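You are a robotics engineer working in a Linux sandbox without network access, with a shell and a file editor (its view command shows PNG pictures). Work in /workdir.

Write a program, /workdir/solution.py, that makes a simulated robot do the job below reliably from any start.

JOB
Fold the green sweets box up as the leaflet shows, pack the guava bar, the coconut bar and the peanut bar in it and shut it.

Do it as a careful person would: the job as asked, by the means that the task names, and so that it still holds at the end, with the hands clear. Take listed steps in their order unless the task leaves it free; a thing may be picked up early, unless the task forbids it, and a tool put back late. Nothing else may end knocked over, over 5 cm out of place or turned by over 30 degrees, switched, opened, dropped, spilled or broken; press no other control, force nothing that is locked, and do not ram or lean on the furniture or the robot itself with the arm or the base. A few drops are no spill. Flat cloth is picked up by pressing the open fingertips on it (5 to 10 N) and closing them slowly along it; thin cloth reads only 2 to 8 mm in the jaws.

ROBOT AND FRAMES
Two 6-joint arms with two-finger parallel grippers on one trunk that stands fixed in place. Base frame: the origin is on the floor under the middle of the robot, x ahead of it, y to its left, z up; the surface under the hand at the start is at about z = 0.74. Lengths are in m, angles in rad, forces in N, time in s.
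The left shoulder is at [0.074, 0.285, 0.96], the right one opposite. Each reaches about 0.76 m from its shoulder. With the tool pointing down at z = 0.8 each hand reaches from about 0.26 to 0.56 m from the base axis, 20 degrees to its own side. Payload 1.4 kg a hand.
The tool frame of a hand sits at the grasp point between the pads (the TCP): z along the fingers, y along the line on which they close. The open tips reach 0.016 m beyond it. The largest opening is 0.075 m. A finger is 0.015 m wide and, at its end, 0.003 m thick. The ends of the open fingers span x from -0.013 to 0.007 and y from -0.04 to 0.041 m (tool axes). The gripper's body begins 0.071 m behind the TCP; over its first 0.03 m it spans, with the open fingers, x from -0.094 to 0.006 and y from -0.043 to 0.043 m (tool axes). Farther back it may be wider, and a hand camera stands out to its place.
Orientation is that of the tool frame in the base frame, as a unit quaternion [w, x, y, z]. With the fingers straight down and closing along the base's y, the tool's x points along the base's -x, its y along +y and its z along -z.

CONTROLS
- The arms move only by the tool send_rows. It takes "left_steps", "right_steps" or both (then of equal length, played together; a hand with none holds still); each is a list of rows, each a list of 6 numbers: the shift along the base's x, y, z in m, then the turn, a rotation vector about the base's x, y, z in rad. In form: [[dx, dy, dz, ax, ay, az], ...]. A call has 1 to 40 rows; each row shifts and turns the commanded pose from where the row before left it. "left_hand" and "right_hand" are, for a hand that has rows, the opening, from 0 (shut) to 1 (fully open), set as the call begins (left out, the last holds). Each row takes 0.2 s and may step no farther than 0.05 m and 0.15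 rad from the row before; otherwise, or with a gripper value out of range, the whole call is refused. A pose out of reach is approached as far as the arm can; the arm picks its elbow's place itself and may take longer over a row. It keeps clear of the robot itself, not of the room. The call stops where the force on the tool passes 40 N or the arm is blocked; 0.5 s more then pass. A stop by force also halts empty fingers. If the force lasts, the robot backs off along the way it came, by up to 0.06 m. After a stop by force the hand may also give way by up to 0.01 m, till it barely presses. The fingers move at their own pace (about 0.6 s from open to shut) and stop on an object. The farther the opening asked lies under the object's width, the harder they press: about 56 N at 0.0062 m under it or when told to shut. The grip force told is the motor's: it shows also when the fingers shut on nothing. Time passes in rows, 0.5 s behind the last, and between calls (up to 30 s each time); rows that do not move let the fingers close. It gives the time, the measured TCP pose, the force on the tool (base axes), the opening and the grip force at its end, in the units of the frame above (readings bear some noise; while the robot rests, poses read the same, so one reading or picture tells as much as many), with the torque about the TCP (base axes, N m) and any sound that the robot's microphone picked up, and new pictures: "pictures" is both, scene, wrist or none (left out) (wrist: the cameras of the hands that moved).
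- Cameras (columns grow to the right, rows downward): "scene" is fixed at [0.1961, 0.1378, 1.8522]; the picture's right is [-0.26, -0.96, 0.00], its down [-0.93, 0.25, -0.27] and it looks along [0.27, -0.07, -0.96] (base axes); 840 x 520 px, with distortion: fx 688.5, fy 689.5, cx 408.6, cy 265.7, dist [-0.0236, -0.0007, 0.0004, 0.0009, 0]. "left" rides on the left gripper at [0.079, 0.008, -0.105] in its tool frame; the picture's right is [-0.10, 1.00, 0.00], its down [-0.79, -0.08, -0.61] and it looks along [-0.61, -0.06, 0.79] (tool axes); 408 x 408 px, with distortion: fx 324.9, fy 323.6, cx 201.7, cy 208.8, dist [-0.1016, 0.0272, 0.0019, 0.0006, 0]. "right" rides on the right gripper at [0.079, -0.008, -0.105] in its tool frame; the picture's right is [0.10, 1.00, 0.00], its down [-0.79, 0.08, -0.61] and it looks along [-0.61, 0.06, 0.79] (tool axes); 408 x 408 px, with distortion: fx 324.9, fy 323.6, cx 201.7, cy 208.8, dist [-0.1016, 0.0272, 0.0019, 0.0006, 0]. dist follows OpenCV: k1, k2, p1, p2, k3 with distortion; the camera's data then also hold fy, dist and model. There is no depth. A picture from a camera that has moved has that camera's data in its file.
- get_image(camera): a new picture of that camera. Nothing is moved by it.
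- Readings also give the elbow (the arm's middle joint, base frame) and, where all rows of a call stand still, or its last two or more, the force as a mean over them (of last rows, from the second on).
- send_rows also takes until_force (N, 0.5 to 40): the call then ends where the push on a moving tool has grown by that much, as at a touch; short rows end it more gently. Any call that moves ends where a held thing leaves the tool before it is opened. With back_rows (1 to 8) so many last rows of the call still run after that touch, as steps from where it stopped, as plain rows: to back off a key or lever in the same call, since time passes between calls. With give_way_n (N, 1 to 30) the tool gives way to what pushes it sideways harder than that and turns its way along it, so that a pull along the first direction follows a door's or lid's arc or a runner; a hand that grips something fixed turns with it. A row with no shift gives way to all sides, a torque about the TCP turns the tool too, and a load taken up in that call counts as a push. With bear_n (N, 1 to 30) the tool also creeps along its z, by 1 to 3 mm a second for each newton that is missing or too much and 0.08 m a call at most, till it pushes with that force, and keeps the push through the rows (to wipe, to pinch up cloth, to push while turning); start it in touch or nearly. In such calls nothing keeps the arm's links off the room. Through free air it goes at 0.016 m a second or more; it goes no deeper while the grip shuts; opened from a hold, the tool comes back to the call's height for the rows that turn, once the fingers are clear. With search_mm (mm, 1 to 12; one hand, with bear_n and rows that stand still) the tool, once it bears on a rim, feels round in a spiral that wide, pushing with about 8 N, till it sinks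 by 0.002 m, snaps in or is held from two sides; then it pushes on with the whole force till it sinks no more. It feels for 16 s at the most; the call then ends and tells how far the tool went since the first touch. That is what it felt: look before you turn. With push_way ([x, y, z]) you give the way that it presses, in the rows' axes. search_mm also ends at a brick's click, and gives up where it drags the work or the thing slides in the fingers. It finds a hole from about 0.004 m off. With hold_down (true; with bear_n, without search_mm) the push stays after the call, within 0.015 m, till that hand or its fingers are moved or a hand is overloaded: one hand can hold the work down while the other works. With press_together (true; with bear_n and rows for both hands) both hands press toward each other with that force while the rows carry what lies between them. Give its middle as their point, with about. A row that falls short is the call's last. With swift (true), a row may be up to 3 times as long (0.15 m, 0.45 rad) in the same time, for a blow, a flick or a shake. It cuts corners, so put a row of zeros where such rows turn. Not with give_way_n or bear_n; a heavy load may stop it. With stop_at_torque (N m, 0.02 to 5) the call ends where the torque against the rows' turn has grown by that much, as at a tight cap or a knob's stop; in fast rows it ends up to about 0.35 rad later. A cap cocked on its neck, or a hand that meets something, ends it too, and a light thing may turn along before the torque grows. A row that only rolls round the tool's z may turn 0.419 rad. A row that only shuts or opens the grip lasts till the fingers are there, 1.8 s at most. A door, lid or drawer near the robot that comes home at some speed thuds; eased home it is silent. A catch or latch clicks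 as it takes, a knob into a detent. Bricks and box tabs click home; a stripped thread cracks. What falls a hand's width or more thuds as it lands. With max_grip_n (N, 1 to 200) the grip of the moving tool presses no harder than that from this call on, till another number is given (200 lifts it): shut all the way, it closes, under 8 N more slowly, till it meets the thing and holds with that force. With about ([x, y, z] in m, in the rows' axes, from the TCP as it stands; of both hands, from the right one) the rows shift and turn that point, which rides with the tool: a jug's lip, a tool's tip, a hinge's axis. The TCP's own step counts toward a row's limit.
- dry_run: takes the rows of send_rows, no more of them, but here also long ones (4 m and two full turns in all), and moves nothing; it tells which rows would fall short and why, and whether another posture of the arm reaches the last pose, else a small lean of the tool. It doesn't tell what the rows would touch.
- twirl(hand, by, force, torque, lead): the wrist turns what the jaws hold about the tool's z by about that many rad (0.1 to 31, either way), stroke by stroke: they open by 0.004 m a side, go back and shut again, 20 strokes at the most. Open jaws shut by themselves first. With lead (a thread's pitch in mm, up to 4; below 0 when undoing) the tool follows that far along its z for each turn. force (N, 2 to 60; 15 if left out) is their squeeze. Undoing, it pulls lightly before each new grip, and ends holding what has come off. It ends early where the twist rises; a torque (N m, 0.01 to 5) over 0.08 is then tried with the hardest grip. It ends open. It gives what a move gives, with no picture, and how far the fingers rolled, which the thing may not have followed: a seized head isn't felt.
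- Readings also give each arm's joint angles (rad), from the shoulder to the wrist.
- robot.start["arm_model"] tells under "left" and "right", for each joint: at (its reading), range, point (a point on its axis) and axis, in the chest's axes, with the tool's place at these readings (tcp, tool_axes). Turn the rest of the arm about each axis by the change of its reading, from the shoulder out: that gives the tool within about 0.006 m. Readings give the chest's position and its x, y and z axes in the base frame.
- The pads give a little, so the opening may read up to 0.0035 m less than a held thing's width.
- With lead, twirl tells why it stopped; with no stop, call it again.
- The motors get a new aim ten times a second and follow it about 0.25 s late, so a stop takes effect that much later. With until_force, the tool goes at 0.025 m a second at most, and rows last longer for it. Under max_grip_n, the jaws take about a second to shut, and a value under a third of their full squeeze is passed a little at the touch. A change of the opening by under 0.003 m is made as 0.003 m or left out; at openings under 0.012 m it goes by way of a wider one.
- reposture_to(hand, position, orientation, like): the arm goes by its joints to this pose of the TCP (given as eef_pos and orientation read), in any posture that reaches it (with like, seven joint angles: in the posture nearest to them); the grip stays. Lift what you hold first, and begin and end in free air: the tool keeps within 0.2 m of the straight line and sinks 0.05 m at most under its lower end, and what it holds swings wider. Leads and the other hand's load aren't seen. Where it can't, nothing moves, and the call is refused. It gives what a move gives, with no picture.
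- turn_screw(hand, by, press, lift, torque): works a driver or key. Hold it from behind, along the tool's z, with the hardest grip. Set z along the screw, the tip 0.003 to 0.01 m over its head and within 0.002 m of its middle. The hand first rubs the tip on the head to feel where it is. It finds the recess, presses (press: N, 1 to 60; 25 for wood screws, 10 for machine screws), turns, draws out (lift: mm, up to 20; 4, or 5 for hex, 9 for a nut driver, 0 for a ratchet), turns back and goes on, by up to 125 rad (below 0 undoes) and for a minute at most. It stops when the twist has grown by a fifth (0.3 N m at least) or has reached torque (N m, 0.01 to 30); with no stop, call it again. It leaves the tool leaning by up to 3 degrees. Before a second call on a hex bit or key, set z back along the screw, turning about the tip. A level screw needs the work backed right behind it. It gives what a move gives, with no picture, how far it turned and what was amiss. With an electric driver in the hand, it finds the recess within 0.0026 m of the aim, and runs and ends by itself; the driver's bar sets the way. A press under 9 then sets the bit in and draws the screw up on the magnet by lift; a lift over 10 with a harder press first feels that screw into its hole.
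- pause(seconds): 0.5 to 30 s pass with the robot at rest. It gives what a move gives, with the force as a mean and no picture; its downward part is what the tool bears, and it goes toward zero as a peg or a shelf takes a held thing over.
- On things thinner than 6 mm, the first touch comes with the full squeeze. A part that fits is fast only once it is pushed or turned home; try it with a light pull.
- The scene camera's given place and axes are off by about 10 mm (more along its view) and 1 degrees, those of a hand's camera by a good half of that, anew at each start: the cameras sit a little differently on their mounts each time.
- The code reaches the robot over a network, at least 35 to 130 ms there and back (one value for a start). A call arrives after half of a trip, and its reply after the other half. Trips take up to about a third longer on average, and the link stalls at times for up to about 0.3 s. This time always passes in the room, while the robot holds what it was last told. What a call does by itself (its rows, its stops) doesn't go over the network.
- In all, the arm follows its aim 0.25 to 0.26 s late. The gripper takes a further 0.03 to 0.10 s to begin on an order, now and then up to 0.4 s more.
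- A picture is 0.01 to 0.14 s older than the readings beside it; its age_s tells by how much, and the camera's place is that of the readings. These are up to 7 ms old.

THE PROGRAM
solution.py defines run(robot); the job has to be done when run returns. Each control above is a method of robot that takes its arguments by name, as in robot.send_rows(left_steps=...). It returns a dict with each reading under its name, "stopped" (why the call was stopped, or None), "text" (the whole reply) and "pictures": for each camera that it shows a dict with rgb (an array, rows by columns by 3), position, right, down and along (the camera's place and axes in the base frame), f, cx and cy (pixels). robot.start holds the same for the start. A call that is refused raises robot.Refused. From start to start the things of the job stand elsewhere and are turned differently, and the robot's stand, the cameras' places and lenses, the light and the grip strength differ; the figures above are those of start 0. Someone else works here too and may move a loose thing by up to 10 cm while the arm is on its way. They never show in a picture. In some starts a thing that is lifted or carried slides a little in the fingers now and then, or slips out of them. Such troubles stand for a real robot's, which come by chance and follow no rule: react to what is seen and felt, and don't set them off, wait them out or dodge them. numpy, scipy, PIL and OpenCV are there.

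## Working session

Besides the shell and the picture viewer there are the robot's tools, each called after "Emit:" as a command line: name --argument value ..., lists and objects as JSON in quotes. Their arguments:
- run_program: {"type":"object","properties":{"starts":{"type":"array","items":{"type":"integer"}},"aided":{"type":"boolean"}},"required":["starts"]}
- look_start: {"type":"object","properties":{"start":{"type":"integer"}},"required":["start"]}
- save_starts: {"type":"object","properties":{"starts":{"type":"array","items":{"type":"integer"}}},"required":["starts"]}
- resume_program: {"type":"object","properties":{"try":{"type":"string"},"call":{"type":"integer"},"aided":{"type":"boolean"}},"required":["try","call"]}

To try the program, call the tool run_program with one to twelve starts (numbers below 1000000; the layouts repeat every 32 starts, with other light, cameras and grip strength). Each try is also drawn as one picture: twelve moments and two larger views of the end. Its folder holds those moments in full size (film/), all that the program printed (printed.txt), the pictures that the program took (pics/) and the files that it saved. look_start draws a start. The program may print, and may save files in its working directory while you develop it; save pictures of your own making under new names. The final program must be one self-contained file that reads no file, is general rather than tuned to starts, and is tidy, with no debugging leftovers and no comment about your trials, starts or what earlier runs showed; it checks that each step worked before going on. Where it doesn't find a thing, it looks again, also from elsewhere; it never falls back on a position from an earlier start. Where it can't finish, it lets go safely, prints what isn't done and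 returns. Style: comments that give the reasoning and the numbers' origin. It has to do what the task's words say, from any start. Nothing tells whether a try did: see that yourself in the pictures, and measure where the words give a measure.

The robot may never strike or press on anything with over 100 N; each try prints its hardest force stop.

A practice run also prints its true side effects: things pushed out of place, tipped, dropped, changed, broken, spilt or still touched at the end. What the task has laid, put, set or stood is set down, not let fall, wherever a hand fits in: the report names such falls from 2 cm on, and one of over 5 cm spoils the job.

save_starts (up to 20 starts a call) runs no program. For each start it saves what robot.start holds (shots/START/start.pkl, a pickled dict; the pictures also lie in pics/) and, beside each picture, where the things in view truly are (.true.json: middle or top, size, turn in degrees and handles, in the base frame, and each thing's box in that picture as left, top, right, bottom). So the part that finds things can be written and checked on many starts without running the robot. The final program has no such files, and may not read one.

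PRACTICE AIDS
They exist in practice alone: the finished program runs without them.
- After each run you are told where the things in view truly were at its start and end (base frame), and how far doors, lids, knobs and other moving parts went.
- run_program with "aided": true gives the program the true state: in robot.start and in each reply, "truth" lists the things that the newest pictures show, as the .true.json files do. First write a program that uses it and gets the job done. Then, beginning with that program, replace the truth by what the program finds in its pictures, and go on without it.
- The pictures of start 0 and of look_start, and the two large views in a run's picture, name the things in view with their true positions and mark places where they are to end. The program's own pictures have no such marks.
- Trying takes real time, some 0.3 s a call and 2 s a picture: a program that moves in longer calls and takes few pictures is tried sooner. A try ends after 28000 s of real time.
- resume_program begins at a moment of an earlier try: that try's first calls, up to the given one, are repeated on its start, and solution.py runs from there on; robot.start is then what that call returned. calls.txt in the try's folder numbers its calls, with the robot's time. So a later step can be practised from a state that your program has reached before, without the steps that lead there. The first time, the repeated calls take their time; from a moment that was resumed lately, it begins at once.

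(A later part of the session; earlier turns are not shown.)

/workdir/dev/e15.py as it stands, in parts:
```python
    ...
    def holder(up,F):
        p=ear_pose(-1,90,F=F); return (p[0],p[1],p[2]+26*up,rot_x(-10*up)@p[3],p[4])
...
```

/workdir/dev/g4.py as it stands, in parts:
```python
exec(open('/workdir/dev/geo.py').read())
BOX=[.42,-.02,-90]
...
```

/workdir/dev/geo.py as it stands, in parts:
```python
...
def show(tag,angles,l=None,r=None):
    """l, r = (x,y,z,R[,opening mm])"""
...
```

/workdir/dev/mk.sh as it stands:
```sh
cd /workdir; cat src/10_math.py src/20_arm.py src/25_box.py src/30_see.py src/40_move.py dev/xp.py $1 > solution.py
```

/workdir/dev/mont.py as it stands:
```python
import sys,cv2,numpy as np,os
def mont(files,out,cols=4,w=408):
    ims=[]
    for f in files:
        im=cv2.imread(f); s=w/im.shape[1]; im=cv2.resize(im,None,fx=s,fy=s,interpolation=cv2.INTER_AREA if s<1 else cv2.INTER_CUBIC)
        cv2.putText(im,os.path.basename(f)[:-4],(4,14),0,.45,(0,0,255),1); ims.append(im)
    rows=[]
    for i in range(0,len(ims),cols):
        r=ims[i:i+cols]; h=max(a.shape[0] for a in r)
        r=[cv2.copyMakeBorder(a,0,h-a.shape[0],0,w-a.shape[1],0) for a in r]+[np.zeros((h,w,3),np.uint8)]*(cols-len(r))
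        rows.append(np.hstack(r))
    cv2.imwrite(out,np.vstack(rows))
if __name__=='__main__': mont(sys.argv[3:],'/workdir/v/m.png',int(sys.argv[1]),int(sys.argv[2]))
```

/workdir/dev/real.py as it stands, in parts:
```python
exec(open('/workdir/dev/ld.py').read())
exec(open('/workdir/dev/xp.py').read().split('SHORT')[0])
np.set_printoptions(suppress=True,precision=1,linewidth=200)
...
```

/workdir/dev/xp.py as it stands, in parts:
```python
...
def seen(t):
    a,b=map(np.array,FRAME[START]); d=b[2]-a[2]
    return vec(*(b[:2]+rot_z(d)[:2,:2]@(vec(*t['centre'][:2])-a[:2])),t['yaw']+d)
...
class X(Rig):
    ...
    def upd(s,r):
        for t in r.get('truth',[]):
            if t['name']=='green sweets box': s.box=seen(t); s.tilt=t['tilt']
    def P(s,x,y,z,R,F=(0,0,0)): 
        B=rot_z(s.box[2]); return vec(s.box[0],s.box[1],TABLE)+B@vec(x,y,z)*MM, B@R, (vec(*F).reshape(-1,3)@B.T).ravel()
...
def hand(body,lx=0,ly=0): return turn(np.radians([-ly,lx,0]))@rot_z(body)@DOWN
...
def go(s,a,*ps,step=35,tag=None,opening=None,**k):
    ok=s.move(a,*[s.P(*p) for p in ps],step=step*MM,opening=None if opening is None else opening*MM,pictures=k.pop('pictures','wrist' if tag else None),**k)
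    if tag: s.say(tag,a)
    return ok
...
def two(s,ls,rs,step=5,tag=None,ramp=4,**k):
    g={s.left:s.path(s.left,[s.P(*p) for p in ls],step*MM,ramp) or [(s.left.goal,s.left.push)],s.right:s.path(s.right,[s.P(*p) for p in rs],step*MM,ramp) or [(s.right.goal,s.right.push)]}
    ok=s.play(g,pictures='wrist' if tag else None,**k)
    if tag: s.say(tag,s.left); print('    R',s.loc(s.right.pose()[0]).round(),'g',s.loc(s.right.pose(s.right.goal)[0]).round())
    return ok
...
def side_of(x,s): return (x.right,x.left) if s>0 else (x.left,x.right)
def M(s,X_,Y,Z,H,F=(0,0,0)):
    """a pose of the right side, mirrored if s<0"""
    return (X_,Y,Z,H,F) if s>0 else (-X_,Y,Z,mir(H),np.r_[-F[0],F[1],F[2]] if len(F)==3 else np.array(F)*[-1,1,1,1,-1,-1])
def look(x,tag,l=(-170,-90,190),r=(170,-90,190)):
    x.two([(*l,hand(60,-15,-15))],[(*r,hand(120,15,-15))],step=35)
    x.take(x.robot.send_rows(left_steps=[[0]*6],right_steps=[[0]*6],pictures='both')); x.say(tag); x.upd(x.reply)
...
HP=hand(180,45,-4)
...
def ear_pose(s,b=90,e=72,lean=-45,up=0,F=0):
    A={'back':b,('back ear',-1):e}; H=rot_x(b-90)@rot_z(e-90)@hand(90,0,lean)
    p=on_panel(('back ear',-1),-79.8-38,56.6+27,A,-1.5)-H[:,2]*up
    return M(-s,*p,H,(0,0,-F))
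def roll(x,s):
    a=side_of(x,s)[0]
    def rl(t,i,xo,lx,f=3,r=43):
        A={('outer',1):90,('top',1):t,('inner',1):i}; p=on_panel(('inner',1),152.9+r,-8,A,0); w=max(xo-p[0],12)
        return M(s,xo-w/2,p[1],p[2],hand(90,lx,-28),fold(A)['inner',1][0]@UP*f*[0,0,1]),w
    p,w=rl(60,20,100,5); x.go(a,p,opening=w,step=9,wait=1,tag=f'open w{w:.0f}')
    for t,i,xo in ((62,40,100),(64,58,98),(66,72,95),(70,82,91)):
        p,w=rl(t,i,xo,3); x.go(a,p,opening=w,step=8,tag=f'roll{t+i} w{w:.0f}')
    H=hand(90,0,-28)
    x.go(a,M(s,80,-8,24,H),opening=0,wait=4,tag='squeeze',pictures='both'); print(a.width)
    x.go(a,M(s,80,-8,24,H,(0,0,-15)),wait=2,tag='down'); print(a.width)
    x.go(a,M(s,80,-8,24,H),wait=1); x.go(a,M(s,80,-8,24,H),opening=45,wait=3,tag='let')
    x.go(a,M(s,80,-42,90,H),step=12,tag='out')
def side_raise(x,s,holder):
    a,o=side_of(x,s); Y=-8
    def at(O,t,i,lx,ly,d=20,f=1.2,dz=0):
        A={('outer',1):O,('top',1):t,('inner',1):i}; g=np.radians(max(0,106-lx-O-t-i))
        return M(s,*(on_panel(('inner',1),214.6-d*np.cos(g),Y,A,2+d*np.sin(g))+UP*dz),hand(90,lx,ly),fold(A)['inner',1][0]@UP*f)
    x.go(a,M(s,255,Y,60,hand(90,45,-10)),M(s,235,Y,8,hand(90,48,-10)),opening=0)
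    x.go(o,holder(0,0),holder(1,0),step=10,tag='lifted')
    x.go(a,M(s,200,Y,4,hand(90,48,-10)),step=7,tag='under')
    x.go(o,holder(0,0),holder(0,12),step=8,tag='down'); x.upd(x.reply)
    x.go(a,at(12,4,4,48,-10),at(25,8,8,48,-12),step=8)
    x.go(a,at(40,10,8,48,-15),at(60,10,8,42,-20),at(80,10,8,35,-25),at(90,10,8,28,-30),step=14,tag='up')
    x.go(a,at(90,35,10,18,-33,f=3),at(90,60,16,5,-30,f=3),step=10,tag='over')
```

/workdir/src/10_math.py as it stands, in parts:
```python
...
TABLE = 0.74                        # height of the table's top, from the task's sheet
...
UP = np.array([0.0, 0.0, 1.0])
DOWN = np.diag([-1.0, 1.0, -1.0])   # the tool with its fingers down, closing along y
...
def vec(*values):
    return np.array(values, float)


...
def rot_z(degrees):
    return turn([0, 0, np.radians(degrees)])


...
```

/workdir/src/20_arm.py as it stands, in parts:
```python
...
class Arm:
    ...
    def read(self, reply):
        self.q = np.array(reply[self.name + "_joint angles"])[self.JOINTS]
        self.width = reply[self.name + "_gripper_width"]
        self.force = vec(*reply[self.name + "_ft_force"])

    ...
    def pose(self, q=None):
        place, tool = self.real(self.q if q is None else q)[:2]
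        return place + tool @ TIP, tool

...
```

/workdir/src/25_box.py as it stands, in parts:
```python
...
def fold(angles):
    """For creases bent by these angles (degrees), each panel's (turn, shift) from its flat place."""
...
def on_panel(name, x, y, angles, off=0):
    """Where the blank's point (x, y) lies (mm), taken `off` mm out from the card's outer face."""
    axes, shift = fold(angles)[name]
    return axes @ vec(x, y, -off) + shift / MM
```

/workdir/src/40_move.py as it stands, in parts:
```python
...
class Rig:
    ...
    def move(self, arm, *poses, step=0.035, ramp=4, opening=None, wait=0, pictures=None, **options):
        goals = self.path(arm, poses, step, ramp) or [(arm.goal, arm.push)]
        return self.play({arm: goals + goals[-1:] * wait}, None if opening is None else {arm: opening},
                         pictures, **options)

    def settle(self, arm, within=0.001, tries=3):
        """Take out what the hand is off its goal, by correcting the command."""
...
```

```bash
cd /workdir; python3 - <<'EOF'
s=open('dev/xp.py').read()
a=s.index('def roll(x,s):'); b=s.index('def side_raise')
s=s[:a]+'''def roll(x,s):
    a=side_of(x,s)[0]
    def rl(t,i,xo,lx,f=3,r=43):
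        A={('outer',1):90,('top',1):t,('inner',1):i}; p=on_panel(('inner',1),152.9+r,-8,A,0); w=max(xo-p[0],12)
        return M(s,xo-w/2,p[1],p[2],hand(90,lx,-28),fold(A)['inner',1][0]@UP*f*[0,0,1]),w
    p,w=rl(60,20,98,5); x.go(a,p,rl(62,40,98,3)[0],opening=w,step=8,tag=f'open w{w:.0f}')
    for t,i,xo in ((64,58,98),(66,72,95)):
        p,w=rl(t,i,xo,3); x.go(a,p,opening=w,step=8,tag=f'roll{t+i} w{w:.0f}')
    H=hand(90,0,-28)
    x.go(a,M(s,73,-6,28,H),M(s,73,-3,10,H),opening=36,step=6,tag='low')
    x.go(a,M(s,79,-3,10,H),opening=0,wait=4,tag='squeeze'); print(a.width)
    x.go(a,M(s,80,-3,10,H),opening=35,wait=2)
    x.go(a,M(s,80,-42,90,H),step=15,tag='out'); x.upd(x.reply)
    H=hand(10,28,-8)
    x.go(a,M(s,68,-12,80,H),opening=0,step=12)
    x.go(a,M(s,68,-12,65,H),M(s,68,-12,65,H,(0,0,-10)),step=6,wait=1,tag='seat')
    x.go(a,M(s,68,-12,66,H),M(s,90,-12,110,H),step=15,tag='off')
'''+s[b:]
s+='''
def pack(x,name,level,bars):
    b=bars[name]; a=x.left if b[1]>x.box[1] else x.right; s=-a.side
    plane=np.degrees(np.arctan2(b[1]-.3*a.side,b[0]-.06)); yaw=plane+(b[2]-plane+90)%180-90
    H=rot_z(yaw)@hand(0,-15,0); p=vec(b[0],b[1],TABLE+.004)
    x.move(a,(a.pose(a.goal)[0]*[1,1,0]+UP*.90,a.pose(a.goal)[1]),(p+UP*.14,H),(p+UP*.04,H),opening=.068); x.settle(a)
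    x.move(a,(p,H),step=.012); x.move(a,(p,H),opening=0,max_grip_n=6,wait=8); print(name,a.width,x.reply[a.name+'_grip_force'])
    x.move(a,(p+UP*.13,H),step=.02)
    H=hand(180,15,0); z=3+17*level+4
    x.go(a,M(s,0,-4,115,H),step=25); x.settle(a); x.go(a,M(s,0,2,z+12,H),step=15); x.settle(a); x.go(a,M(s,0,2,z-1,H),step=5,tag='set'); print(a.width)
    x.go(a,M(s,0,2,z-1,H),opening=54,wait=3); x.go(a,M(s,0,-4,110,H),M(s,150,-30,150,H),step=25,max_grip_n=200)
'''
open('dev/xp.py','w').write(s)
EOF
cat > dev/e18.py <<'EOF'
RESUME=('037_start15',143)
def exp(x):
    L,R=x.left,x.right
    x.go(R,(170,-40,130,hand(90,30,-10)))
    x.go(L,ear_pose(-1,90,F=3),ear_pose(-1,90,e=100,lean=-42,F=3),step=8); x.go(L,ear_pose(-1,90,e=100,lean=-42),opening=30,wait=2)
    x.go(L,ear_pose(-1,90,e=95,lean=-42,up=90),step=20,tag='let'); x.upd(x.reply)
    x.go(L,(-200,-40,120,hand(90,-30,-15)))
    x.go(R,(140,-62,130,HP),(78,-60,92,HP),opening=45); x.go(R,(28,-58,42,HP),step=15); x.settle(R)
    x.go(R,(28,-57,42,HP),opening=0,wait=3,tag='pinch'); x.upd(x.reply)
    side_raise(x,-1,lambda up,F:(28,-57,42+20*up,HP,(0,0,-F))); roll(x,-1)
    x.go(R,(28,-57,42,HP),ramp=7); x.go(R,(28,-57,42,HP),opening=30,wait=2); x.go(R,(78,-60,92,HP),(150,-60,140,HP),tag='free'); x.upd(x.reply)
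    x.go(L,(-170,-40,150,hand(0,-15,0)))
    import json
    bars={t['name']:seen(t) for t in json.load(open('/workdir/shots/15/pics/000_scene.true.json'))['things'] if t['name'].endswith('bar')}
    for i,n in enumerate(('guava bar','coconut bar','peanut bar')): pack(x,n,i,bars)
    look(x,'packed')
EOF
sh dev/mk.sh dev/e18.py
```

```text
(no output)
```

Emit:
resume_program --try "037_start15" --call 143 --aided true

```text
start 15: the program crashed; ended at 366 s after 25 calls; force stops 0; side effects: db box front is still touched; picture: runs/038_start15/film.png
truly, at the start (base frame, m): green sweets box middle [0.458, -0.019, 0.741], turned -160.0 degrees; guava bar middle [0.429, 0.255, 0.748], turned -56.0 degrees; green sweets box inside top [0.459, -0.022, 0.743], turned -160.0 degrees; coconut bar middle [0.465, -0.351, 0.748], turned -177.0 degrees; peanut bar middle [0.536, 0.236, 0.748], turned -78.0 degrees; green sweets box right inner wall middle [0.285, -0.083, 0.741], turned to -0.0 degrees (shut 90.0, open 0.0); green sweets box right wall top middle [0.317, -0.071, 0.741], turned to -0.0 degrees (shut 90.0, open 0.0); green sweets box right outer wall middle [0.35, -0.059, 0.741], turned to -0.0 degrees (shut 90.0, open 0.0); green sweets box right back ear middle [0.39, -0.136, 0.741], turned to 0.0 degrees (shut 90.0, open 0.0); green sweets box right lid wing middle [0.429, -0.216, 0.741], turned to 0.0 degrees (shut 90.0, open 0.0); green sweets box right front ear middle [0.329, 0.026, 0.741], turned to -0.0 degrees (shut 90.0, open 0.0); green sweets box back wall middle [0.489, -0.101, 0.741], turned to -0.0 degrees (shut 90.0, open 0.0); green sweets box lid middle [0.519, -0.182, 0.741], turned to -0.0 degrees (shut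 90.0, open 0.0); green sweets box front wall middle [0.427, 0.064, 0.741], turned to 0.0 degrees (shut 90.0, open 0.0); green sweets box tuck flap middle [0.547, -0.26, 0.741], turned to -0.0 degrees (shut 90.0, open 0.0); green sweets box left back ear middle [0.586, -0.063, 0.741], turned to 0.0 degrees (shut 90.0, open 0.0)
truly, at the end (base frame, m): green sweets box middle [0.456, -0.028, 0.742], turned -72.0 degrees; guava bar middle [0.429, 0.255, 0.748], turned -56.0 degrees; coconut bar middle [0.465, -0.351, 0.748], turned -177.0 degrees; peanut bar middle [0.536, 0.236, 0.748], turned -78.0 degrees; green sweets box front wall middle [0.401, -0.046, 0.773], turned to 87.7 degrees (shut 90.0, open 0.0); green sweets box left front ear middle [0.4, 0.037, 0.773], turned to 92.2 degrees (shut 90.0, open 0.0); green sweets box right wall top middle [0.48, -0.105, 0.805], turned to 92.6 degrees (shut 90.0, open 0.0); green sweets box right inner wall middle [0.479, -0.101, 0.774], turned to 86.7 degrees (shut 90.0, open 0.0); green sweets box right outer wall middle [0.481, -0.108, 0.774], turned to 89.6 degrees (shut 90.0, open 0.0); green sweets box left inner wall middle [0.413, 0.103, 0.792], turned to 1.5 degrees (shut 90.0, open 0.0); green sweets box left back ear middle [0.461, 0.058, 0.773], turned to 90.0 degrees (shut 90.0, open 0.0); green sweets box left lid wing middle [0.481, 0.08, 0.862], turned to 0.1 degrees (shut 90.0, open 0.0); green sweets box left outer wall middle [0.421, 0.081, 0.748], turned to 10.9 degrees (shut 90.0, open 0.0); green sweets box left wall top middle [0.412, 0.109, 0.758], turned to 88.7 degrees (shut 90.0, open 0.0); green sweets box back wall middle [0.51, -0.011, 0.775], turned to 89.6 degrees (shut 90.0, open 0.0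); green sweets box lid middle [0.511, -0.011, 0.861], turned to -1.9 degrees (shut 90.0, open 0.0)
truly, parts that move: green sweets box right inner wall turns from 90 (shut) to 0 (open) degrees: -0 at the start, -0 to 109.4 on the way, 86.7 at the end; green sweets box right wall top turns from 90 (shut) to 0 (open) degrees: -0 at the start, -0 to 97.8 on the way, 92.6 at the end; green sweets box right outer wall turns from 90 (shut) to 0 (open) degrees: -0 at the start, -0 to 90.4 on the way, 89.6 at the end; green sweets box right back ear turns from 90 (shut) to 0 (open) degrees: 0 at the start, 0 to 90 on the way, 89.9 at the end; green sweets box right lid wing turns from 90 (shut) to 0 (open) degrees: 0 at the start, 0 to 0.5 on the way, 0.4 at the end; green sweets box right front ear turns from 90 (shut) to 0 (open) degrees: -0 at the start, -0 to 90.9 on the way, 89.5 at the end; green sweets box back wall turns from 90 (shut) to 0 (open) degrees: -0 at the start, -0 to 91.2 on the way, 89.6 at the end; green sweets box lid turns from 90 (shut) to 0 (open) degrees: -0 at the start, -1.9 to -0 on the way, -1.9 at the end
4 pinch 28,-57,42 g 28,-57,42 F -1,-2,1 B90 F89 L-2 LFE92 RI86 RO90 RT93 BOX 2 2 3 y-1 t3
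156 lifted 28,-57,63 g 28,-57,62 F -0,0,-2 B90 F89 L-2 LFE92 RI86 RO90 RT93 BOX 1 1 23 y-1 t2
157 under -201,-7,3 g -200,-8,4 F -1,-1,2 B90 F89 L-2 LBE80 LFE92 RI86 RO90 RT93 BOX 1 1 24 y-1 t2
158 down 31,-58,40 g 28,-57,42 F 1,1,11 B90 F89 L-2 LBE80 LFE92 LI2 LO5 LT3 RI86 RO90 RT93 BOX 2 0 2 y-1 t2
160 up -72,-7,111 g -72,-8,112 F -3,-2,1 F89 L-2 LBE90 LFE92 LI9 LO90 LT10 RI86 RO90 RT93 BOX 0 0 2 y-1 t2
161 over -41,-7,78 g -38,-8,81 F -4,1,2 F89 L-2 LBE90 LFE92 LI12 LO90 LT71 RI86 RO90 RT93 BOX 0 0 2 y-1 t2
162 open w63 -81,-5,56 g -66,-8,60 F -4,0,4 F87 LBE90 LFE92 LI7 LO39 LT105 RFE90 RI86 RO90 RT93 BOX 0 0 1 y-1 t0
163 roll122 w58 -92,-5,43 g -69,-8,46 F -3,2,4 F87 LBE88 LFE92 LI6 LO26 LT118 RFE90 RI86 RO90 RT93 BOX 0 0 1 y-1 t0
164 roll138 w48 -102,-5,31 g -71,-8,36 F -2,1,4 F87 LBE90 LFE88 LI6 LO14 LT130 RFE90 RI86 RO90 RT93 BOX 0 0 1 y-1 t0
165 low -86,-4,21 g -73,-3,10 F -1,-1,4 B91 F88 LBE102 LFE101 LI7 LO3 LT155 RFE90 RI87 RO90 RT93 BOX 0 0 -0 y-1 t0
166 squeeze -87,-0,28 g -79,-3,10 F 5,-2,9 B90 F86 LBE90 LFE90 LI9 LO-14 LT158 RFE90 RI87 RO90 RT93 BOX -2 2 6 y-1 t4
0.0157
168 out -80,-42,88 g -80,-42,90 F -1,-0,-1 B90 F88 LBE90 LFE92 LO11 LT89 RI87 RO90 RT93 BOX -2 1 1 y0 t1
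Traceback (most recent call last):
  File "solution.py", line 527, in run
    try: exp(x)
         ~~~^^^
  File "solution.py", line 718, in exp
    side_raise(x,-1,lambda up,F:(28,-57,42+20*up,HP,(0,0,-F))); roll(x,-1)
                                                                ~~~~^^^^^^
  File "solution.py", line 683, in roll
    x.go(a,M(s,68,-12,80,H),opening=0,step=12)
    ~~~~^^^^^^^^^^^^^^^^^^^^^^^^^^^^^^^^^^^^^^
  File "solution.py", line 548, in go
    ok=s.move(a,*[s.P(*p) for p in ps],step=step*MM,opening=None if opening is None else opening*MM,pictures=k.pop('pictures','wrist' if tag else None),**k)
  File "solution.py", line 468, in move
    goals = self.path(arm, poses, step, ramp) or [(arm.goal, arm.push)]
            ~~~~~~~~~^^^^^^^^^^^^^^^^^^^^^^^^
  File "solution.py", line 422, in path
    raise Trouble(f"the {arm.name} hand cannot reach {pose[0].round(3)} {q}")
<run_path>.Trouble: the left hand cannot reach [0.4 0.  0.8] [0.5 0.5 2.1 0.2 1.4 2.1]
```

```bash
cd /workdir; cat >> dev/xp.py <<'EOF'
def side_keys(s):
    Y=-8
    def at(O,t,i,lx,ly,w=0,r=None,f=1.2,d=25):
        A={('outer',1):O,('top',1):t,('inner',1):i}; g=np.radians(max(0,106-lx-O-t-i)); H=hand(90,lx,ly)
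        p=on_panel(('inner',1),152.9+(r or 61.7-d*np.cos(g)),Y,A,2+d*np.sin(g))+H[:,1]*np.sign(H[0,1])*w/2
        F=fold(A)['inner',1][0]@UP*f
        return M(s,*p,H,F if F[0]<0 else F*[0,0,1])
    return [(0,8,[at(12,4,4,48,-10),at(25,8,8,48,-12)]),(0,14,[at(40,10,8,48,-15),at(56,10,8,42,-20)]),
      (58,12,[at(60,10,8,42,-20,58)]),
      (58,12,[at(78,10,8,35,-25,58),at(90,12,8,28,-30,58,f=2),at(90,38,10,18,-33,58,f=3.5)]),
      (58,9,[at(90,62,14,8,-30,58,38,3.5),at(90,66,36,4,-28,58,41,3)]),
      (50,8,[at(90,70,55,2,-28,50,45,3)]),(42,8,[at(90,78,64,0,-28,42,50,2)])]
def side(x,s,holder):
    a,o=side_of(x,s); Y=-8
    x.go(a,M(s,255,Y,60,hand(90,45,-10)),M(s,235,Y,8,hand(90,48,-10)),opening=0)
    x.go(o,holder(0,0),holder(1,0),step=10)
    x.go(a,M(s,200,Y,4,hand(90,48,-10)),step=7)
    x.go(o,holder(0,0),holder(0,12),step=8,tag='down'); x.upd(x.reply)
    for w,step,ps in side_keys(s): x.go(a,*ps,opening=w,step=step,tag=f'w{w}')
    H=hand(90,0,-28)
    x.go(a,M(s,72,-3,10,H),opening=36,step=6,tag='low')
    x.go(a,M(s,79,-3,10,H),opening=0,wait=4,tag='squeeze'); print(a.width)
    x.go(a,M(s,80,-3,10,H),opening=35,wait=2)
    x.go(a,M(s,80,-42,90,H),step=15,tag='out'); x.upd(x.reply)
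    H=hand(90,48,-27)
    x.go(a,M(s,69,-15,82,H),opening=0,step=15)
    x.go(a,M(s,69,-15,66,H),M(s,69,-15,66,H,(0,0,-10)),step=6,wait=1,tag='seat')
    x.go(a,M(s,69,-15,67,H),M(s,90,-30,110,H),step=15,tag='off')
EOF
cat > dev/g5.py <<'EOF'
exec(open('/workdir/dev/geo.py').read())
src=open('/workdir/dev/xp.py').read(); exec(src[src.index('def M(s'):src.index('def look(')]); exec(src[src.index('def side_keys'):src.index('def side(x')])
BOX=[.42,-.02,-90]
U={'front':88,'back':90,'lid':-2,'tuck':19,**{(e,s):90 for e in ('front ear','back ear') for s in (1,-1)}}
for w,st,ps in side_keys(-1):
    for p in ps: show(f'{w} {np.round(p[:3])}',U|{('outer',-1):0},l=(*p[:4],w),r=(28,-57,42,hand(180,45,-4),3))
U|={(k,s):90 for k in ('outer','top','inner') for s in (1,-1)}
show('seat',U,l=M(-1,69,-15,66,hand(90,48,-27))[:4],r=(28,-57,42,hand(180,45,-4),3))
EOF
python3 dev/g5.py | sed 's/R m.*|/|/'
sed -i "s/RESUME=.*/RESUME=('038_start15',154)/; /x.go(R,(170,-40/,/tag='pinch'/d; s/side_raise(x,-1,\(.*\)); roll(x,-1)/side(x,-1,\1)/" dev/e18.py; cat dev/e18.py; sh dev/mk.sh dev/e18.py
```

```text
0 [-197.   -8.   13.]: L m0.69j5  | 227 ('tip', 'tip')
0 [-182.   -8.   48.]: L m0.70j5  | 210 ('tip', 'tip')
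0 [-158.   -8.   76.]: L m0.73j5  | 190 ('tip', 'tip')
0 [-135.   -8.   94.]: L m0.89j3  | 167 ('tip', 'fin')
58 [-150.   -4.   79.]: L m0.88j5  | 182 ('tip', 'fin')
58 [-120.   -4.   91.]: L m0.84j3  | 154 ('tip', 'fin')
58 [-98.  -4.  94.]: L m0.83j3  | 133 ('tip', 'fin')
58 [-82.  -5.  88.]: L m0.90j3  | 99 ('body', 'body')
58 [-70.  -7.  76.]: L m1.08j3  | 69 ('body', 'body')
58 [-65.  -8.  60.]: L m1.17j3  | 55 ('body', 'fin')
50 [-63.  -8.  43.]: L m1.18j3 fin/Lfrontear7 | 48 ('body', 'fin')
42 [-64.  -8.  29.]: L m1.19j3 fin/Lfrontear4 | 44 ('j5', 'j5')
seat: L m0.72j3 fin/Louter5 fin/Ltop5 tip/Linner-1 tip/Louter1 tip/Ltop-1 | 101 ('tip', 'tip')
RESUME=('038_start15',154)
def exp(x):
    L,R=x.left,x.right
    side(x,-1,lambda up,F:(28,-57,42+20*up,HP,(0,0,-F)))
    x.go(R,(28,-57,42,HP),ramp=7); x.go(R,(28,-57,42,HP),opening=30,wait=2); x.go(R,(78,-60,92,HP),(150,-60,140,HP),tag='free'); x.upd(x.reply)
    x.go(L,(-170,-40,150,hand(0,-15,0)))
    import json
    bars={t['name']:seen(t) for t in json.load(open('/workdir/shots/15/pics/000_scene.true.json'))['things'] if t['name'].endswith('bar')}
    for i,n in enumerate(('guava bar','coconut bar','peanut bar')): pack(x,n,i,bars)
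    look(x,'packed')
```

Emit:
resume_program --try "038_start15" --call 154 --aided true

```text
start 15: the program ran to its end; ended at 466 s after 75 calls; force stops 0; side effects: peanut bar was let fall 3 cm into its place; picture: runs/039_start15/film.png
truly, at the start (base frame, m): green sweets box middle [0.458, -0.019, 0.741], turned -160.0 degrees; guava bar middle [0.429, 0.255, 0.748], turned -56.0 degrees; green sweets box inside top [0.459, -0.022, 0.743], turned -160.0 degrees; coconut bar middle [0.465, -0.351, 0.748], turned -177.0 degrees; peanut bar middle [0.536, 0.236, 0.748], turned -78.0 degrees; green sweets box right inner wall middle [0.285, -0.083, 0.741], turned to -0.0 degrees (shut 90.0, open 0.0); green sweets box right wall top middle [0.317, -0.071, 0.741], turned to -0.0 degrees (shut 90.0, open 0.0); green sweets box right outer wall middle [0.35, -0.059, 0.741], turned to -0.0 degrees (shut 90.0, open 0.0); green sweets box right back ear middle [0.39, -0.136, 0.741], turned to 0.0 degrees (shut 90.0, open 0.0); green sweets box right lid wing middle [0.429, -0.216, 0.741], turned to 0.0 degrees (shut 90.0, open 0.0); green sweets box right front ear middle [0.329, 0.026, 0.741], turned to -0.0 degrees (shut 90.0, open 0.0); green sweets box back wall middle [0.489, -0.101, 0.741], turned to -0.0 degrees (shut 90.0, open 0.0); green sweets box lid middle [0.519, -0.182, 0.741], turned to -0.0 degrees (shut 90.0, open 0.0); green sweets box front wall middle [0.427, 0.064, 0.741], turned to 0.0 degrees (shut 90.0, open 0.0); green sweets box tuck flap middle [0.547, -0.26, 0.741], turned to -0.0 degrees (shut 90.0, open 0.0); green sweets box left back ear middle [0.586, -0.063, 0.741], turned to 0.0 degrees (shut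 90.0, open 0.0)
truly, at the end (base frame, m): green sweets box middle [0.517, -0.168, 0.741], turned -78.0 degrees; guava bar middle [0.462, -0.031, 0.748], turned -76.0 degrees; green sweets box inside top [0.521, -0.168, 0.743], turned -78.0 degrees; coconut bar middle [0.462, -0.033, 0.765], turned -76.0 degrees; peanut bar middle [0.456, -0.03, 0.782], turned -77.0 degrees; green sweets box tuck flap middle [0.55, -0.162, 0.939], turned to 19.1 degrees (shut 90.0, open 0.0); green sweets box right wall top middle [0.533, -0.247, 0.804], turned to 92.8 degrees (shut 90.0, open 0.0); green sweets box front wall middle [0.462, -0.18, 0.773], turned to 89.5 degrees (shut 90.0, open 0.0); green sweets box lid middle [0.566, -0.158, 0.859], turned to 4.6 degrees (shut 90.0, open 0.0); green sweets box right lid wing middle [0.585, -0.252, 0.86], turned to 0.4 degrees (shut 90.0, open 0.0); green sweets box right front ear middle [0.502, -0.253, 0.772], turned to 89.5 degrees (shut 90.0, open 0.0); green sweets box right inner wall middle [0.533, -0.243, 0.773], turned to 86.5 degrees (shut 90.0, open 0.0); green sweets box right outer wall middle [0.534, -0.25, 0.773], turned to 89.6 degrees (shut 90.0, open 0.0); green sweets box left wall top middle [0.501, -0.09, 0.805], turned to 81.8 degrees (shut 90.0, open 0.0); green sweets box left lid wing middle [0.548, -0.065, 0.86], turned to -0.3 degrees (shut 90.0, open 0.0); green sweets box left inner wall middle [0.502, -0.094, 0.774], turned to 97.5 degrees (shut 90.0, open 0.0)
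truly, parts that move: green sweets box right inner wall turns from 90 (shut) to 0 (open) degrees: -0 at the start, -0 to 86.5 on the way, 86.5 at the end; green sweets box right wall top turns from 90 (shut) to 0 (open) degrees: -0 at the start, -0 to 93.3 on the way, 92.8 at the end; green sweets box right outer wall turns from 90 (shut) to 0 (open) degrees: -0 at the start, -0 to 89.6 on the way, 89.6 at the end; green sweets box right back ear turns from 90 (shut) to 0 (open) degrees: 0 at the start, 0 to 89.5 on the way, 89.5 at the end; green sweets box right lid wing turns from 90 (shut) to 0 (open) degrees: 0 at the start, 0 to 0.4 on the way, 0.4 at the end; green sweets box right front ear turns from 90 (shut) to 0 (open) degrees: -0 at the start, -0 to 89.5 on the way, 89.5 at the end; green sweets box back wall turns from 90 (shut) to 0 (open) degrees: -0 at the start, -0 to 91.2 on the way, 91 at the end; green sweets box lid turns from 90 (shut) to 0 (open) degrees: -0 at the start, -2 to 5.2 on the way, 4.6 at the end
158 down 30,-59,41 g 28,-57,42 F 1,1,14 B90 F89 L-2 LBE80 LFE92 LI2 LO5 LT2 RI86 RO90 RT93 BOX 2 -1 3 y-1 t2
159 w0 -184,-7,48 g -182,-8,48 F -2,2,-1 B90 F89 LBE80 LFE92 LI11 LO18 LT12 RBE90 RI86 RO90 RT93 BOX 0 0 3 y-1 t2
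160 w0 -133,-8,94 g -135,-8,94 F -3,-1,-2 F89 LBE86 LFE92 LI6 LO58 LT7 RBE90 RI86 RO90 RT93 BOX 0 0 3 y-1 t2
161 w58 -147,-4,80 g -150,-4,79 F 1,1,2 F89 LBE88 LFE92 LI5 LO66 LT5 RBE90 RI86 RO90 RT93 BOX 0 0 3 y-1 t2
162 w58 -81,-6,86 g -82,-5,88 F -4,-1,1 F89 L-2 LBE90 LFE92 LI13 LO90 LT41 RI86 RO90 RT93 BOX 0 0 2 y-1 t2
163 w58 -72,-6,55 g -65,-8,60 F -5,-2,4 B88 F89 L-2 LFE92 LI11 LO90 LT99 RI86 RO90 RT93 BOX 0 0 2 y-1 t2
164 w50 -64,-6,43 g -63,-8,43 F -1,-1,3 B88 F89 L-2 LFE92 LI25 LO90 LT100 RI86 RO90 RT93 BOX 0 0 2 y-1 t1
165 w42 -62,-5,34 g -64,-8,29 F -3,0,3 B88 F88 L-2 LFE91 LI37 LO90 LT100 RI86 RO90 RT93 BOX 0 0 1 y-1 t1
166 low -69,-1,16 g -72,-3,10 F -1,-2,3 B88 F88 L-2 LFE90 LI55 LO90 LT99 RI86 RO90 RT93 BOX 0 0 1 y-1 t0
167 squeeze -80,1,18 g -79,-3,10 F -0,-1,2 B88 F87 LBE90 LFE90 LI108 LO90 LT73 RFE90 RI86 RO90 RT93 BOX 0 1 -0 y-1 t0
0.0085
169 out -81,-42,88 g -80,-42,90 F -0,-1,-1 F88 LBE90 LFE90 LI100 LO90 LT80 RFE90 RI86 RO90 RT93 BOX 0 1 1 y-1 t0
171 seat -72,-18,62 g -69,-15,66 F 1,0,12 F87 LBE90 LFE90 LI98 LO90 LT82 RFE90 RI86 RO90 RT93  heard: click, click
172 off -90,-32,109 g -90,-30,110 F 1,1,-2 B89 F89 LBE90 LFE90 LI98 LO90 LT82 RI86 RO90 RT93 BOX 0 0 2 y0 t1
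175 free 150,-60,139 g 150,-60,140 F -2,-3,0 F89 L-2 LBE90 LFE90 LI98 LO90 LT82 RO90 RT93 BOX 2 -1 -0 y-1 t0
guava bar 0.0418 8.4
192 set 2,3,10 g -0,2,6 F 0,0,1 F90 L5 LBE90 LFE90 LI98 LO90 LT82 RT93 T20 BOX 149 22 -0 y-4 t0
0.0418
coconut bar 0.0418 6.7
210 set -1,2,24 g 0,2,23 F -1,3,-0 B91 F90 L5 LI98 LO90 LT82 RI86 RO90 RT93 T19 BOX 148 21 -0 y-4 t0
0.0418
peanut bar 0.0418 5.9
stopped: None ['left hand out of reach, approached as far as the arm can: row 5 (row 5: the arm would meet the other arm; short by 0.011 m and 0.0 rad)']
stopped: None ['left hand out of reach, approached as far as the arm can: row 1 (row 1: the arm would meet the other arm; short by 0.012 m and 0.017 rad)']
225 set -2,1,64 g -2,1,64 F -1,0,0 F90 L5 LI98 LO90 LT82 RFE90 RI86 RT93 T19 BOX 148 21 -0 y-4 t0
0.0418
stopped: None ['left hand out of reach, approached as far as the arm can: row 1 (row 1: the arm would meet the other arm; short by 0.032 m and 0.017 rad)']
229 packed F90 L5 LI98 LT82 RFE90 RI86 RO90 RT93 T19 BOX 148 21 -0 y-4 t0
```

```bash
cd /workdir; ls runs/039_start15/film; python3 dev/mont.py 3 500 $(ls runs/039_start15/film/*.png | sed -n 3,8p); sed -n 175,193p runs/039_start15/calls.txt | tr '\n' ';'
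```

```text
00_318s.png
01_336s.png
02_354s.png
03_354s.png
04_373s.png
05_395s.png
06_416s.png
07_439s.png
08_462s.png
09_462s.png
10_466s.png
11_466s.png
175 376.1 s send_rows;176 379.9 s send_rows;177 382.4 s send_rows;178 383.1 s send_rows;179 383.9 s send_rows;180 384.7 s send_rows;181 386.1 s send_rows;182 390.2 s send_rows;183 392.3 s send_rows;184 395.4 s send_rows;185 396.1 s send_rows;186 396.9 s send_rows;187 397.7 s send_rows;188 399.7 s send_rows;189 400.5 s send_rows;190 401.3 s send_rows;191 402.0 s send_rows;192 403.2 s send_rows;193 404.8 s send_rows;
```

View /workdir/v/m.png

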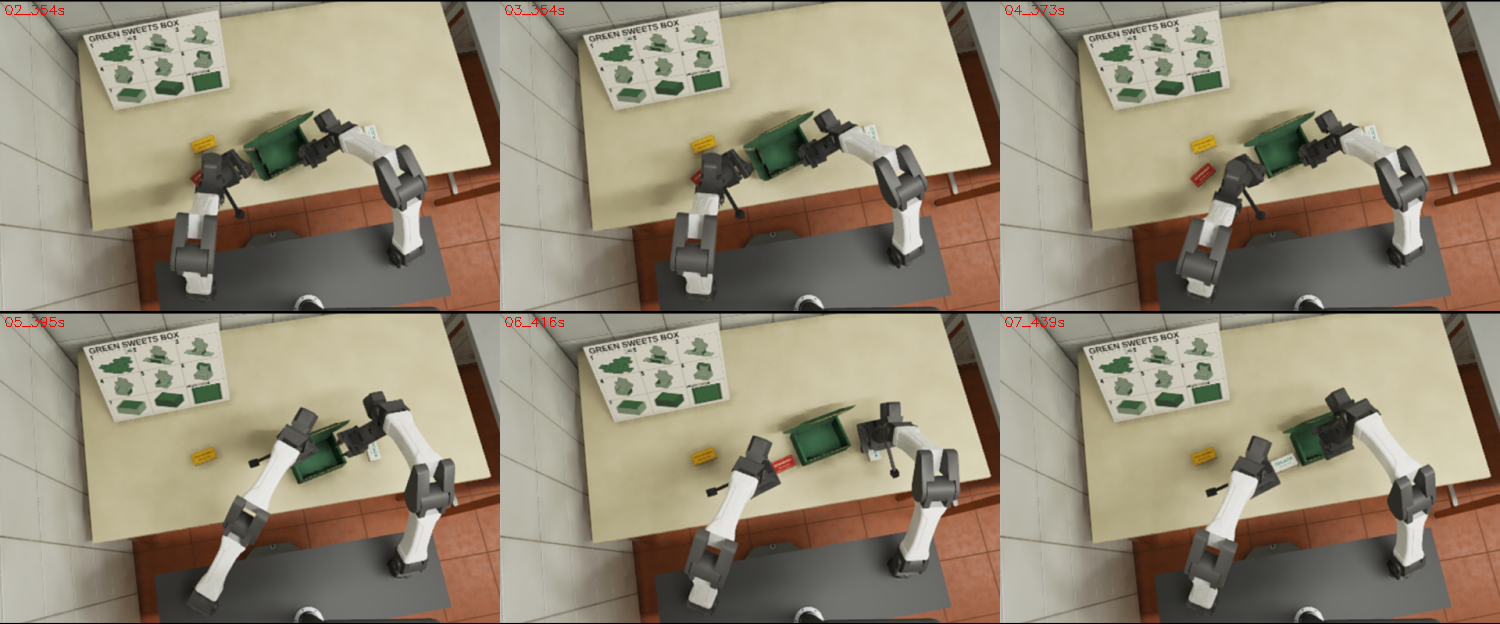

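```bash
cd /workdir; head -3 runs/038_start15/printed.txt; python3 - <<'EOF'
import pickle
log=pickle.load(open('runs/038_start15/log.pkl','rb'))
for i in range(142,154):
    r=log[i]; print(i+1,[(t['centre'],t['yaw']) for t in r['truth'] if t['name']=='green sweets box'],r['left_eef_pos'],r['right_eef_pos'])
EOF
cat > dev/e19.py <<'EOF'
RESUME=('039_start15',175)
def pack(x,name,level,bars):
    b=bars[name]; a=x.left if b[1]>x.box[1] else x.right; s=-a.side
    plane=np.degrees(np.arctan2(b[1]-.3*a.side,b[0]-.06)); yaw=plane+(b[2]-plane+90)%180-90
    H=rot_z(yaw)@hand(0,-15,0); p=vec(b[0],b[1],TABLE+.004); home=(vec(.36,.28*a.side,.9),DOWN)
    x.move(a,home,(p+UP*.14,H),(p+UP*.04,H),opening=.068); x.settle(a)
    x.move(a,(p,H),step=.012); x.move(a,(p,H),opening=0,max_grip_n=6,wait=8); print(name,a.width,x.reply[a.name+'_grip_force'])
    x.move(a,(p+UP*.13,H),home,step=.025)
    H=hand(180,15,0); z=3+17*level+4
    x.go(a,M(s,220,-70,130,H),M(s,10,-40,115,H),M(s,10,-4,105,H),step=25); x.go(a,M(s,10,2,z+12,H),step=15); x.settle(a); x.go(a,M(s,10,2,z-1,H),step=5,tag='set'); print(a.width)
    x.go(a,M(s,10,2,z-1,H),opening=54,wait=3); x.go(a,M(s,10,-4,105,H),M(s,10,-40,115,H),M(s,220,-70,130,H),step=25,max_grip_n=200); x.move(a,home)
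def exp(x):
    L,R=x.left,x.right
    x.go(R,(260,-80,150,HP)); x.move(R,(vec(.36,-.28,.9),DOWN))
    x.go(L,(-200,-70,130,hand(90,-20,-20)))
    x.move(L,(vec(.36,.28,.9),DOWN))
    # bring the box back to its working pose
    x.go(R,(240,-70,140,HP),(140,-62,130,HP),(78,-60,92,HP),opening=45); x.go(R,(28,-58,42,HP),step=15); x.settle(R)
    x.go(R,(28,-57,42,HP),opening=0,wait=3)
    b0=x.box.copy(); d=vec(.42,-.02,-90)-b0; ps=[]
    for t in np.linspace(0,1,4):
        x.box=b0+d*t; ps.append(x.P(28,-57,45,HP))
    x.move(R,*ps,x.P(28,-57,42,HP),step=.015); x.go(R,(28,-57,42,HP),opening=30,wait=2); x.go(R,(78,-60,92,HP),(150,-60,140,HP),(240,-70,140,HP),tag='free'); x.upd(x.reply)
    x.move(R,(vec(.36,-.28,.9),DOWN))
    import json
    bars={t['name']:seen(t) for t in json.load(open('/workdir/shots/15/pics/000_scene.true.json'))['things'] if t['name'].endswith('bar')}
    for i,n in enumerate(('guava bar','coconut bar','peanut bar')): pack(x,n,i,bars)
    x.two([(-220,-110,170,hand(60,-15,-15))],[(220,-110,170,hand(120,15,-15))],step=35,tag='packed')
EOF
sh dev/mk.sh dev/e19.py
```

```text
147 let -72,-41,94 g -71,-41,95 F 2,2,-0 B90 F90 L-2 LBE80 LFE92 RFE90 RT93 BOX 17 34 -0 y21 t0
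154 pinch 28,-57,42 g 28,-57,42 F -1,-2,1 B90 F89 L-2 LFE92 RI86 RO90 RT93 BOX 2 2 3 y-1 t3
156 lifted 28,-57,63 g 28,-57,62 F -0,0,-2 B90 F89 L-2 LFE92 RI86 RO90 RT93 BOX 1 1 23 y-1 t2
143 [([0.419, -0.009, 0.742], -91.0)] [0.4274, 0.0816, 0.775] [0.4079, -0.0851, 0.8444]
144 [([0.419, -0.009, 0.741], -91.0)] [0.4274, 0.0816, 0.775] [0.3762, -0.1854, 0.8845]
145 [([0.454, -0.024, 0.744], -72.0)] [0.4352, 0.0609, 0.7814] [0.3762, -0.1856, 0.8847]
146 [([0.455, -0.026, 0.741], -71.0)] [0.4339, 0.0625, 0.7811] [0.3762, -0.1856, 0.8848]
147 [([0.453, -0.027, 0.741], -70.0)] [0.3725, 0.0623, 0.8471] [0.3764, -0.1856, 0.885]
148 [([0.453, -0.027, 0.741], -70.0)] [0.3437, 0.1529, 0.8715] [0.3766, -0.1856, 0.8853]
149 [([0.453, -0.027, 0.741], -70.0)] [0.3434, 0.1534, 0.8709] [0.4259, -0.1324, 0.8439]
150 [([0.453, -0.027, 0.741], -70.0)] [0.3434, 0.1534, 0.8709] [0.4104, -0.0876, 0.7918]
151 [([0.453, -0.027, 0.741], -70.0)] [0.3433, 0.1535, 0.8709] [0.4106, -0.0876, 0.7919]
152 [([0.453, -0.027, 0.741], -70.0)] [0.3433, 0.1535, 0.8708] [0.4118, -0.0877, 0.792]
153 [([0.453, -0.027, 0.741], -70.0)] [0.3433, 0.1535, 0.8708] [0.4132, -0.0874, 0.7938]
154 [([0.455, -0.028, 0.744], -71.0)] [0.3432, 0.1536, 0.8708] [0.4136, -0.0876, 0.7937]
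```

Emit:
resume_program --try "039_start15" --call 175 --aided true

```text
start 15: the program crashed; ended at 376 s after 0 calls; force stops 0; side effects: none; picture: runs/040_start15/film.png
truly, at the start (base frame, m): green sweets box middle [0.458, -0.019, 0.741], turned -160.0 degrees; guava bar middle [0.429, 0.255, 0.748], turned -56.0 degrees; green sweets box inside top [0.459, -0.022, 0.743], turned -160.0 degrees; coconut bar middle [0.465, -0.351, 0.748], turned -177.0 degrees; peanut bar middle [0.536, 0.236, 0.748], turned -78.0 degrees; green sweets box right inner wall middle [0.285, -0.083, 0.741], turned to -0.0 degrees (shut 90.0, open 0.0); green sweets box right wall top middle [0.317, -0.071, 0.741], turned to -0.0 degrees (shut 90.0, open 0.0); green sweets box right outer wall middle [0.35, -0.059, 0.741], turned to -0.0 degrees (shut 90.0, open 0.0); green sweets box right back ear middle [0.39, -0.136, 0.741], turned to 0.0 degrees (shut 90.0, open 0.0); green sweets box right lid wing middle [0.429, -0.216, 0.741], turned to 0.0 degrees (shut 90.0, open 0.0); green sweets box right front ear middle [0.329, 0.026, 0.741], turned to -0.0 degrees (shut 90.0, open 0.0); green sweets box back wall middle [0.489, -0.101, 0.741], turned to -0.0 degrees (shut 90.0, open 0.0); green sweets box lid middle [0.519, -0.182, 0.741], turned to -0.0 degrees (shut 90.0, open 0.0); green sweets box front wall middle [0.427, 0.064, 0.741], turned to 0.0 degrees (shut 90.0, open 0.0); green sweets box tuck flap middle [0.547, -0.26, 0.741], turned to -0.0 degrees (shut 90.0, open 0.0); green sweets box left back ear middle [0.586, -0.063, 0.741], turned to 0.0 degrees (shut 90.0, open 0.0)
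truly, at the end (base frame, m): green sweets box middle [0.456, -0.032, 0.741], turned -74.0 degrees; guava bar middle [0.429, 0.255, 0.748], turned -56.0 degrees; green sweets box inside top [0.46, -0.031, 0.743], turned -74.0 degrees; coconut bar middle [0.465, -0.351, 0.748], turned -177.0 degrees; peanut bar middle [0.536, 0.236, 0.748], turned -78.0 degrees; green sweets box left wall top middle [0.434, 0.045, 0.805], turned to 81.5 degrees (shut 90.0, open 0.0); green sweets box left front ear middle [0.404, 0.037, 0.772], turned to 89.5 degrees (shut 90.0, open 0.0); green sweets box left outer wall middle [0.433, 0.049, 0.773], turned to 89.6 degrees (shut 90.0, open 0.0); green sweets box left inner wall middle [0.435, 0.042, 0.775], turned to 97.7 degrees (shut 90.0, open 0.0); green sweets box left lid wing middle [0.488, 0.076, 0.86], turned to 0.1 degrees (shut 90.0, open 0.0); green sweets box left back ear middle [0.465, 0.054, 0.772], turned to 89.5 degrees (shut 90.0, open 0.0); green sweets box right wall top middle [0.477, -0.109, 0.804], turned to 93.1 degrees (shut 90.0, open 0.0); green sweets box front wall middle [0.401, -0.047, 0.773], turned to 89.0 degrees (shut 90.0, open 0.0); green sweets box right lid wing middle [0.539, -0.108, 0.86], turned to 0.4 degrees (shut 90.0, open 0.0); green sweets box lid middle [0.513, -0.016, 0.859], turned to -2.0 degrees (shut 90.0, open 0.0); green sweets box right outer wall middle [0.478, -0.112, 0.773], turned to 89.6 degrees (shut 90.0, open 0.0)
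truly, parts that move: green sweets box right inner wall turns from 90 (shut) to 0 (open) degrees: -0 at the start, -0 to 86.3 on the way, 86.3 at the end; green sweets box right wall top turns from 90 (shut) to 0 (open) degrees: -0 at the start, -0 to 93.1 on the way, 93.1 at the end; green sweets box right outer wall turns from 90 (shut) to 0 (open) degrees: -0 at the start, -0 to 89.6 on the way, 89.6 at the end; green sweets box right back ear turns from 90 (shut) to 0 (open) degrees: 0 at the start, 0 to 89.5 on the way, 89.5 at the end; green sweets box right lid wing turns from 90 (shut) to 0 (open) degrees: 0 at the start, 0 to 0.4 on the way, 0.4 at the end; green sweets box right front ear turns from 90 (shut) to 0 (open) degrees: -0 at the start, -0 to -0 on the way, -0 at the end; green sweets box back wall turns from 90 (shut) to 0 (open) degrees: -0 at the start, -0 to 89.5 on the way, 88.5 at the end; green sweets box lid turns from 90 (shut) to 0 (open) degrees: -0 at the start, -2 to -0 on the way, -2 at the end
Traceback (most recent call last):
  File "solution.py", line 527, in run
    try: exp(x)
         ~~~^^^
  File "solution.py", line 750, in exp
    x.go(R,(260,-80,150,HP)); x.move(R,(vec(.36,-.28,.9),DOWN))
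    ~~~~^^^^^^^^^^^^^^^^^^^^
  File "solution.py", line 548, in go
    ok=s.move(a,*[s.P(*p) for p in ps],step=step*MM,opening=None if opening is None else opening*MM,pictures=k.pop('pictures','wrist' if tag else None),**k)
  File "solution.py", line 468, in move
    goals = self.path(arm, poses, step, ramp) or [(arm.goal, arm.push)]
            ~~~~~~~~~^^^^^^^^^^^^^^^^^^^^^^^^
  File "solution.py", line 422, in path
    raise Trouble(f"the {arm.name} hand cannot reach {pose[0].round(3)} {q}")
<run_path>.Trouble: the right hand cannot reach [ 0.5 -0.3  0.9] [-0.1  0.7  1.3  1.5  0.8 -2.1]
```

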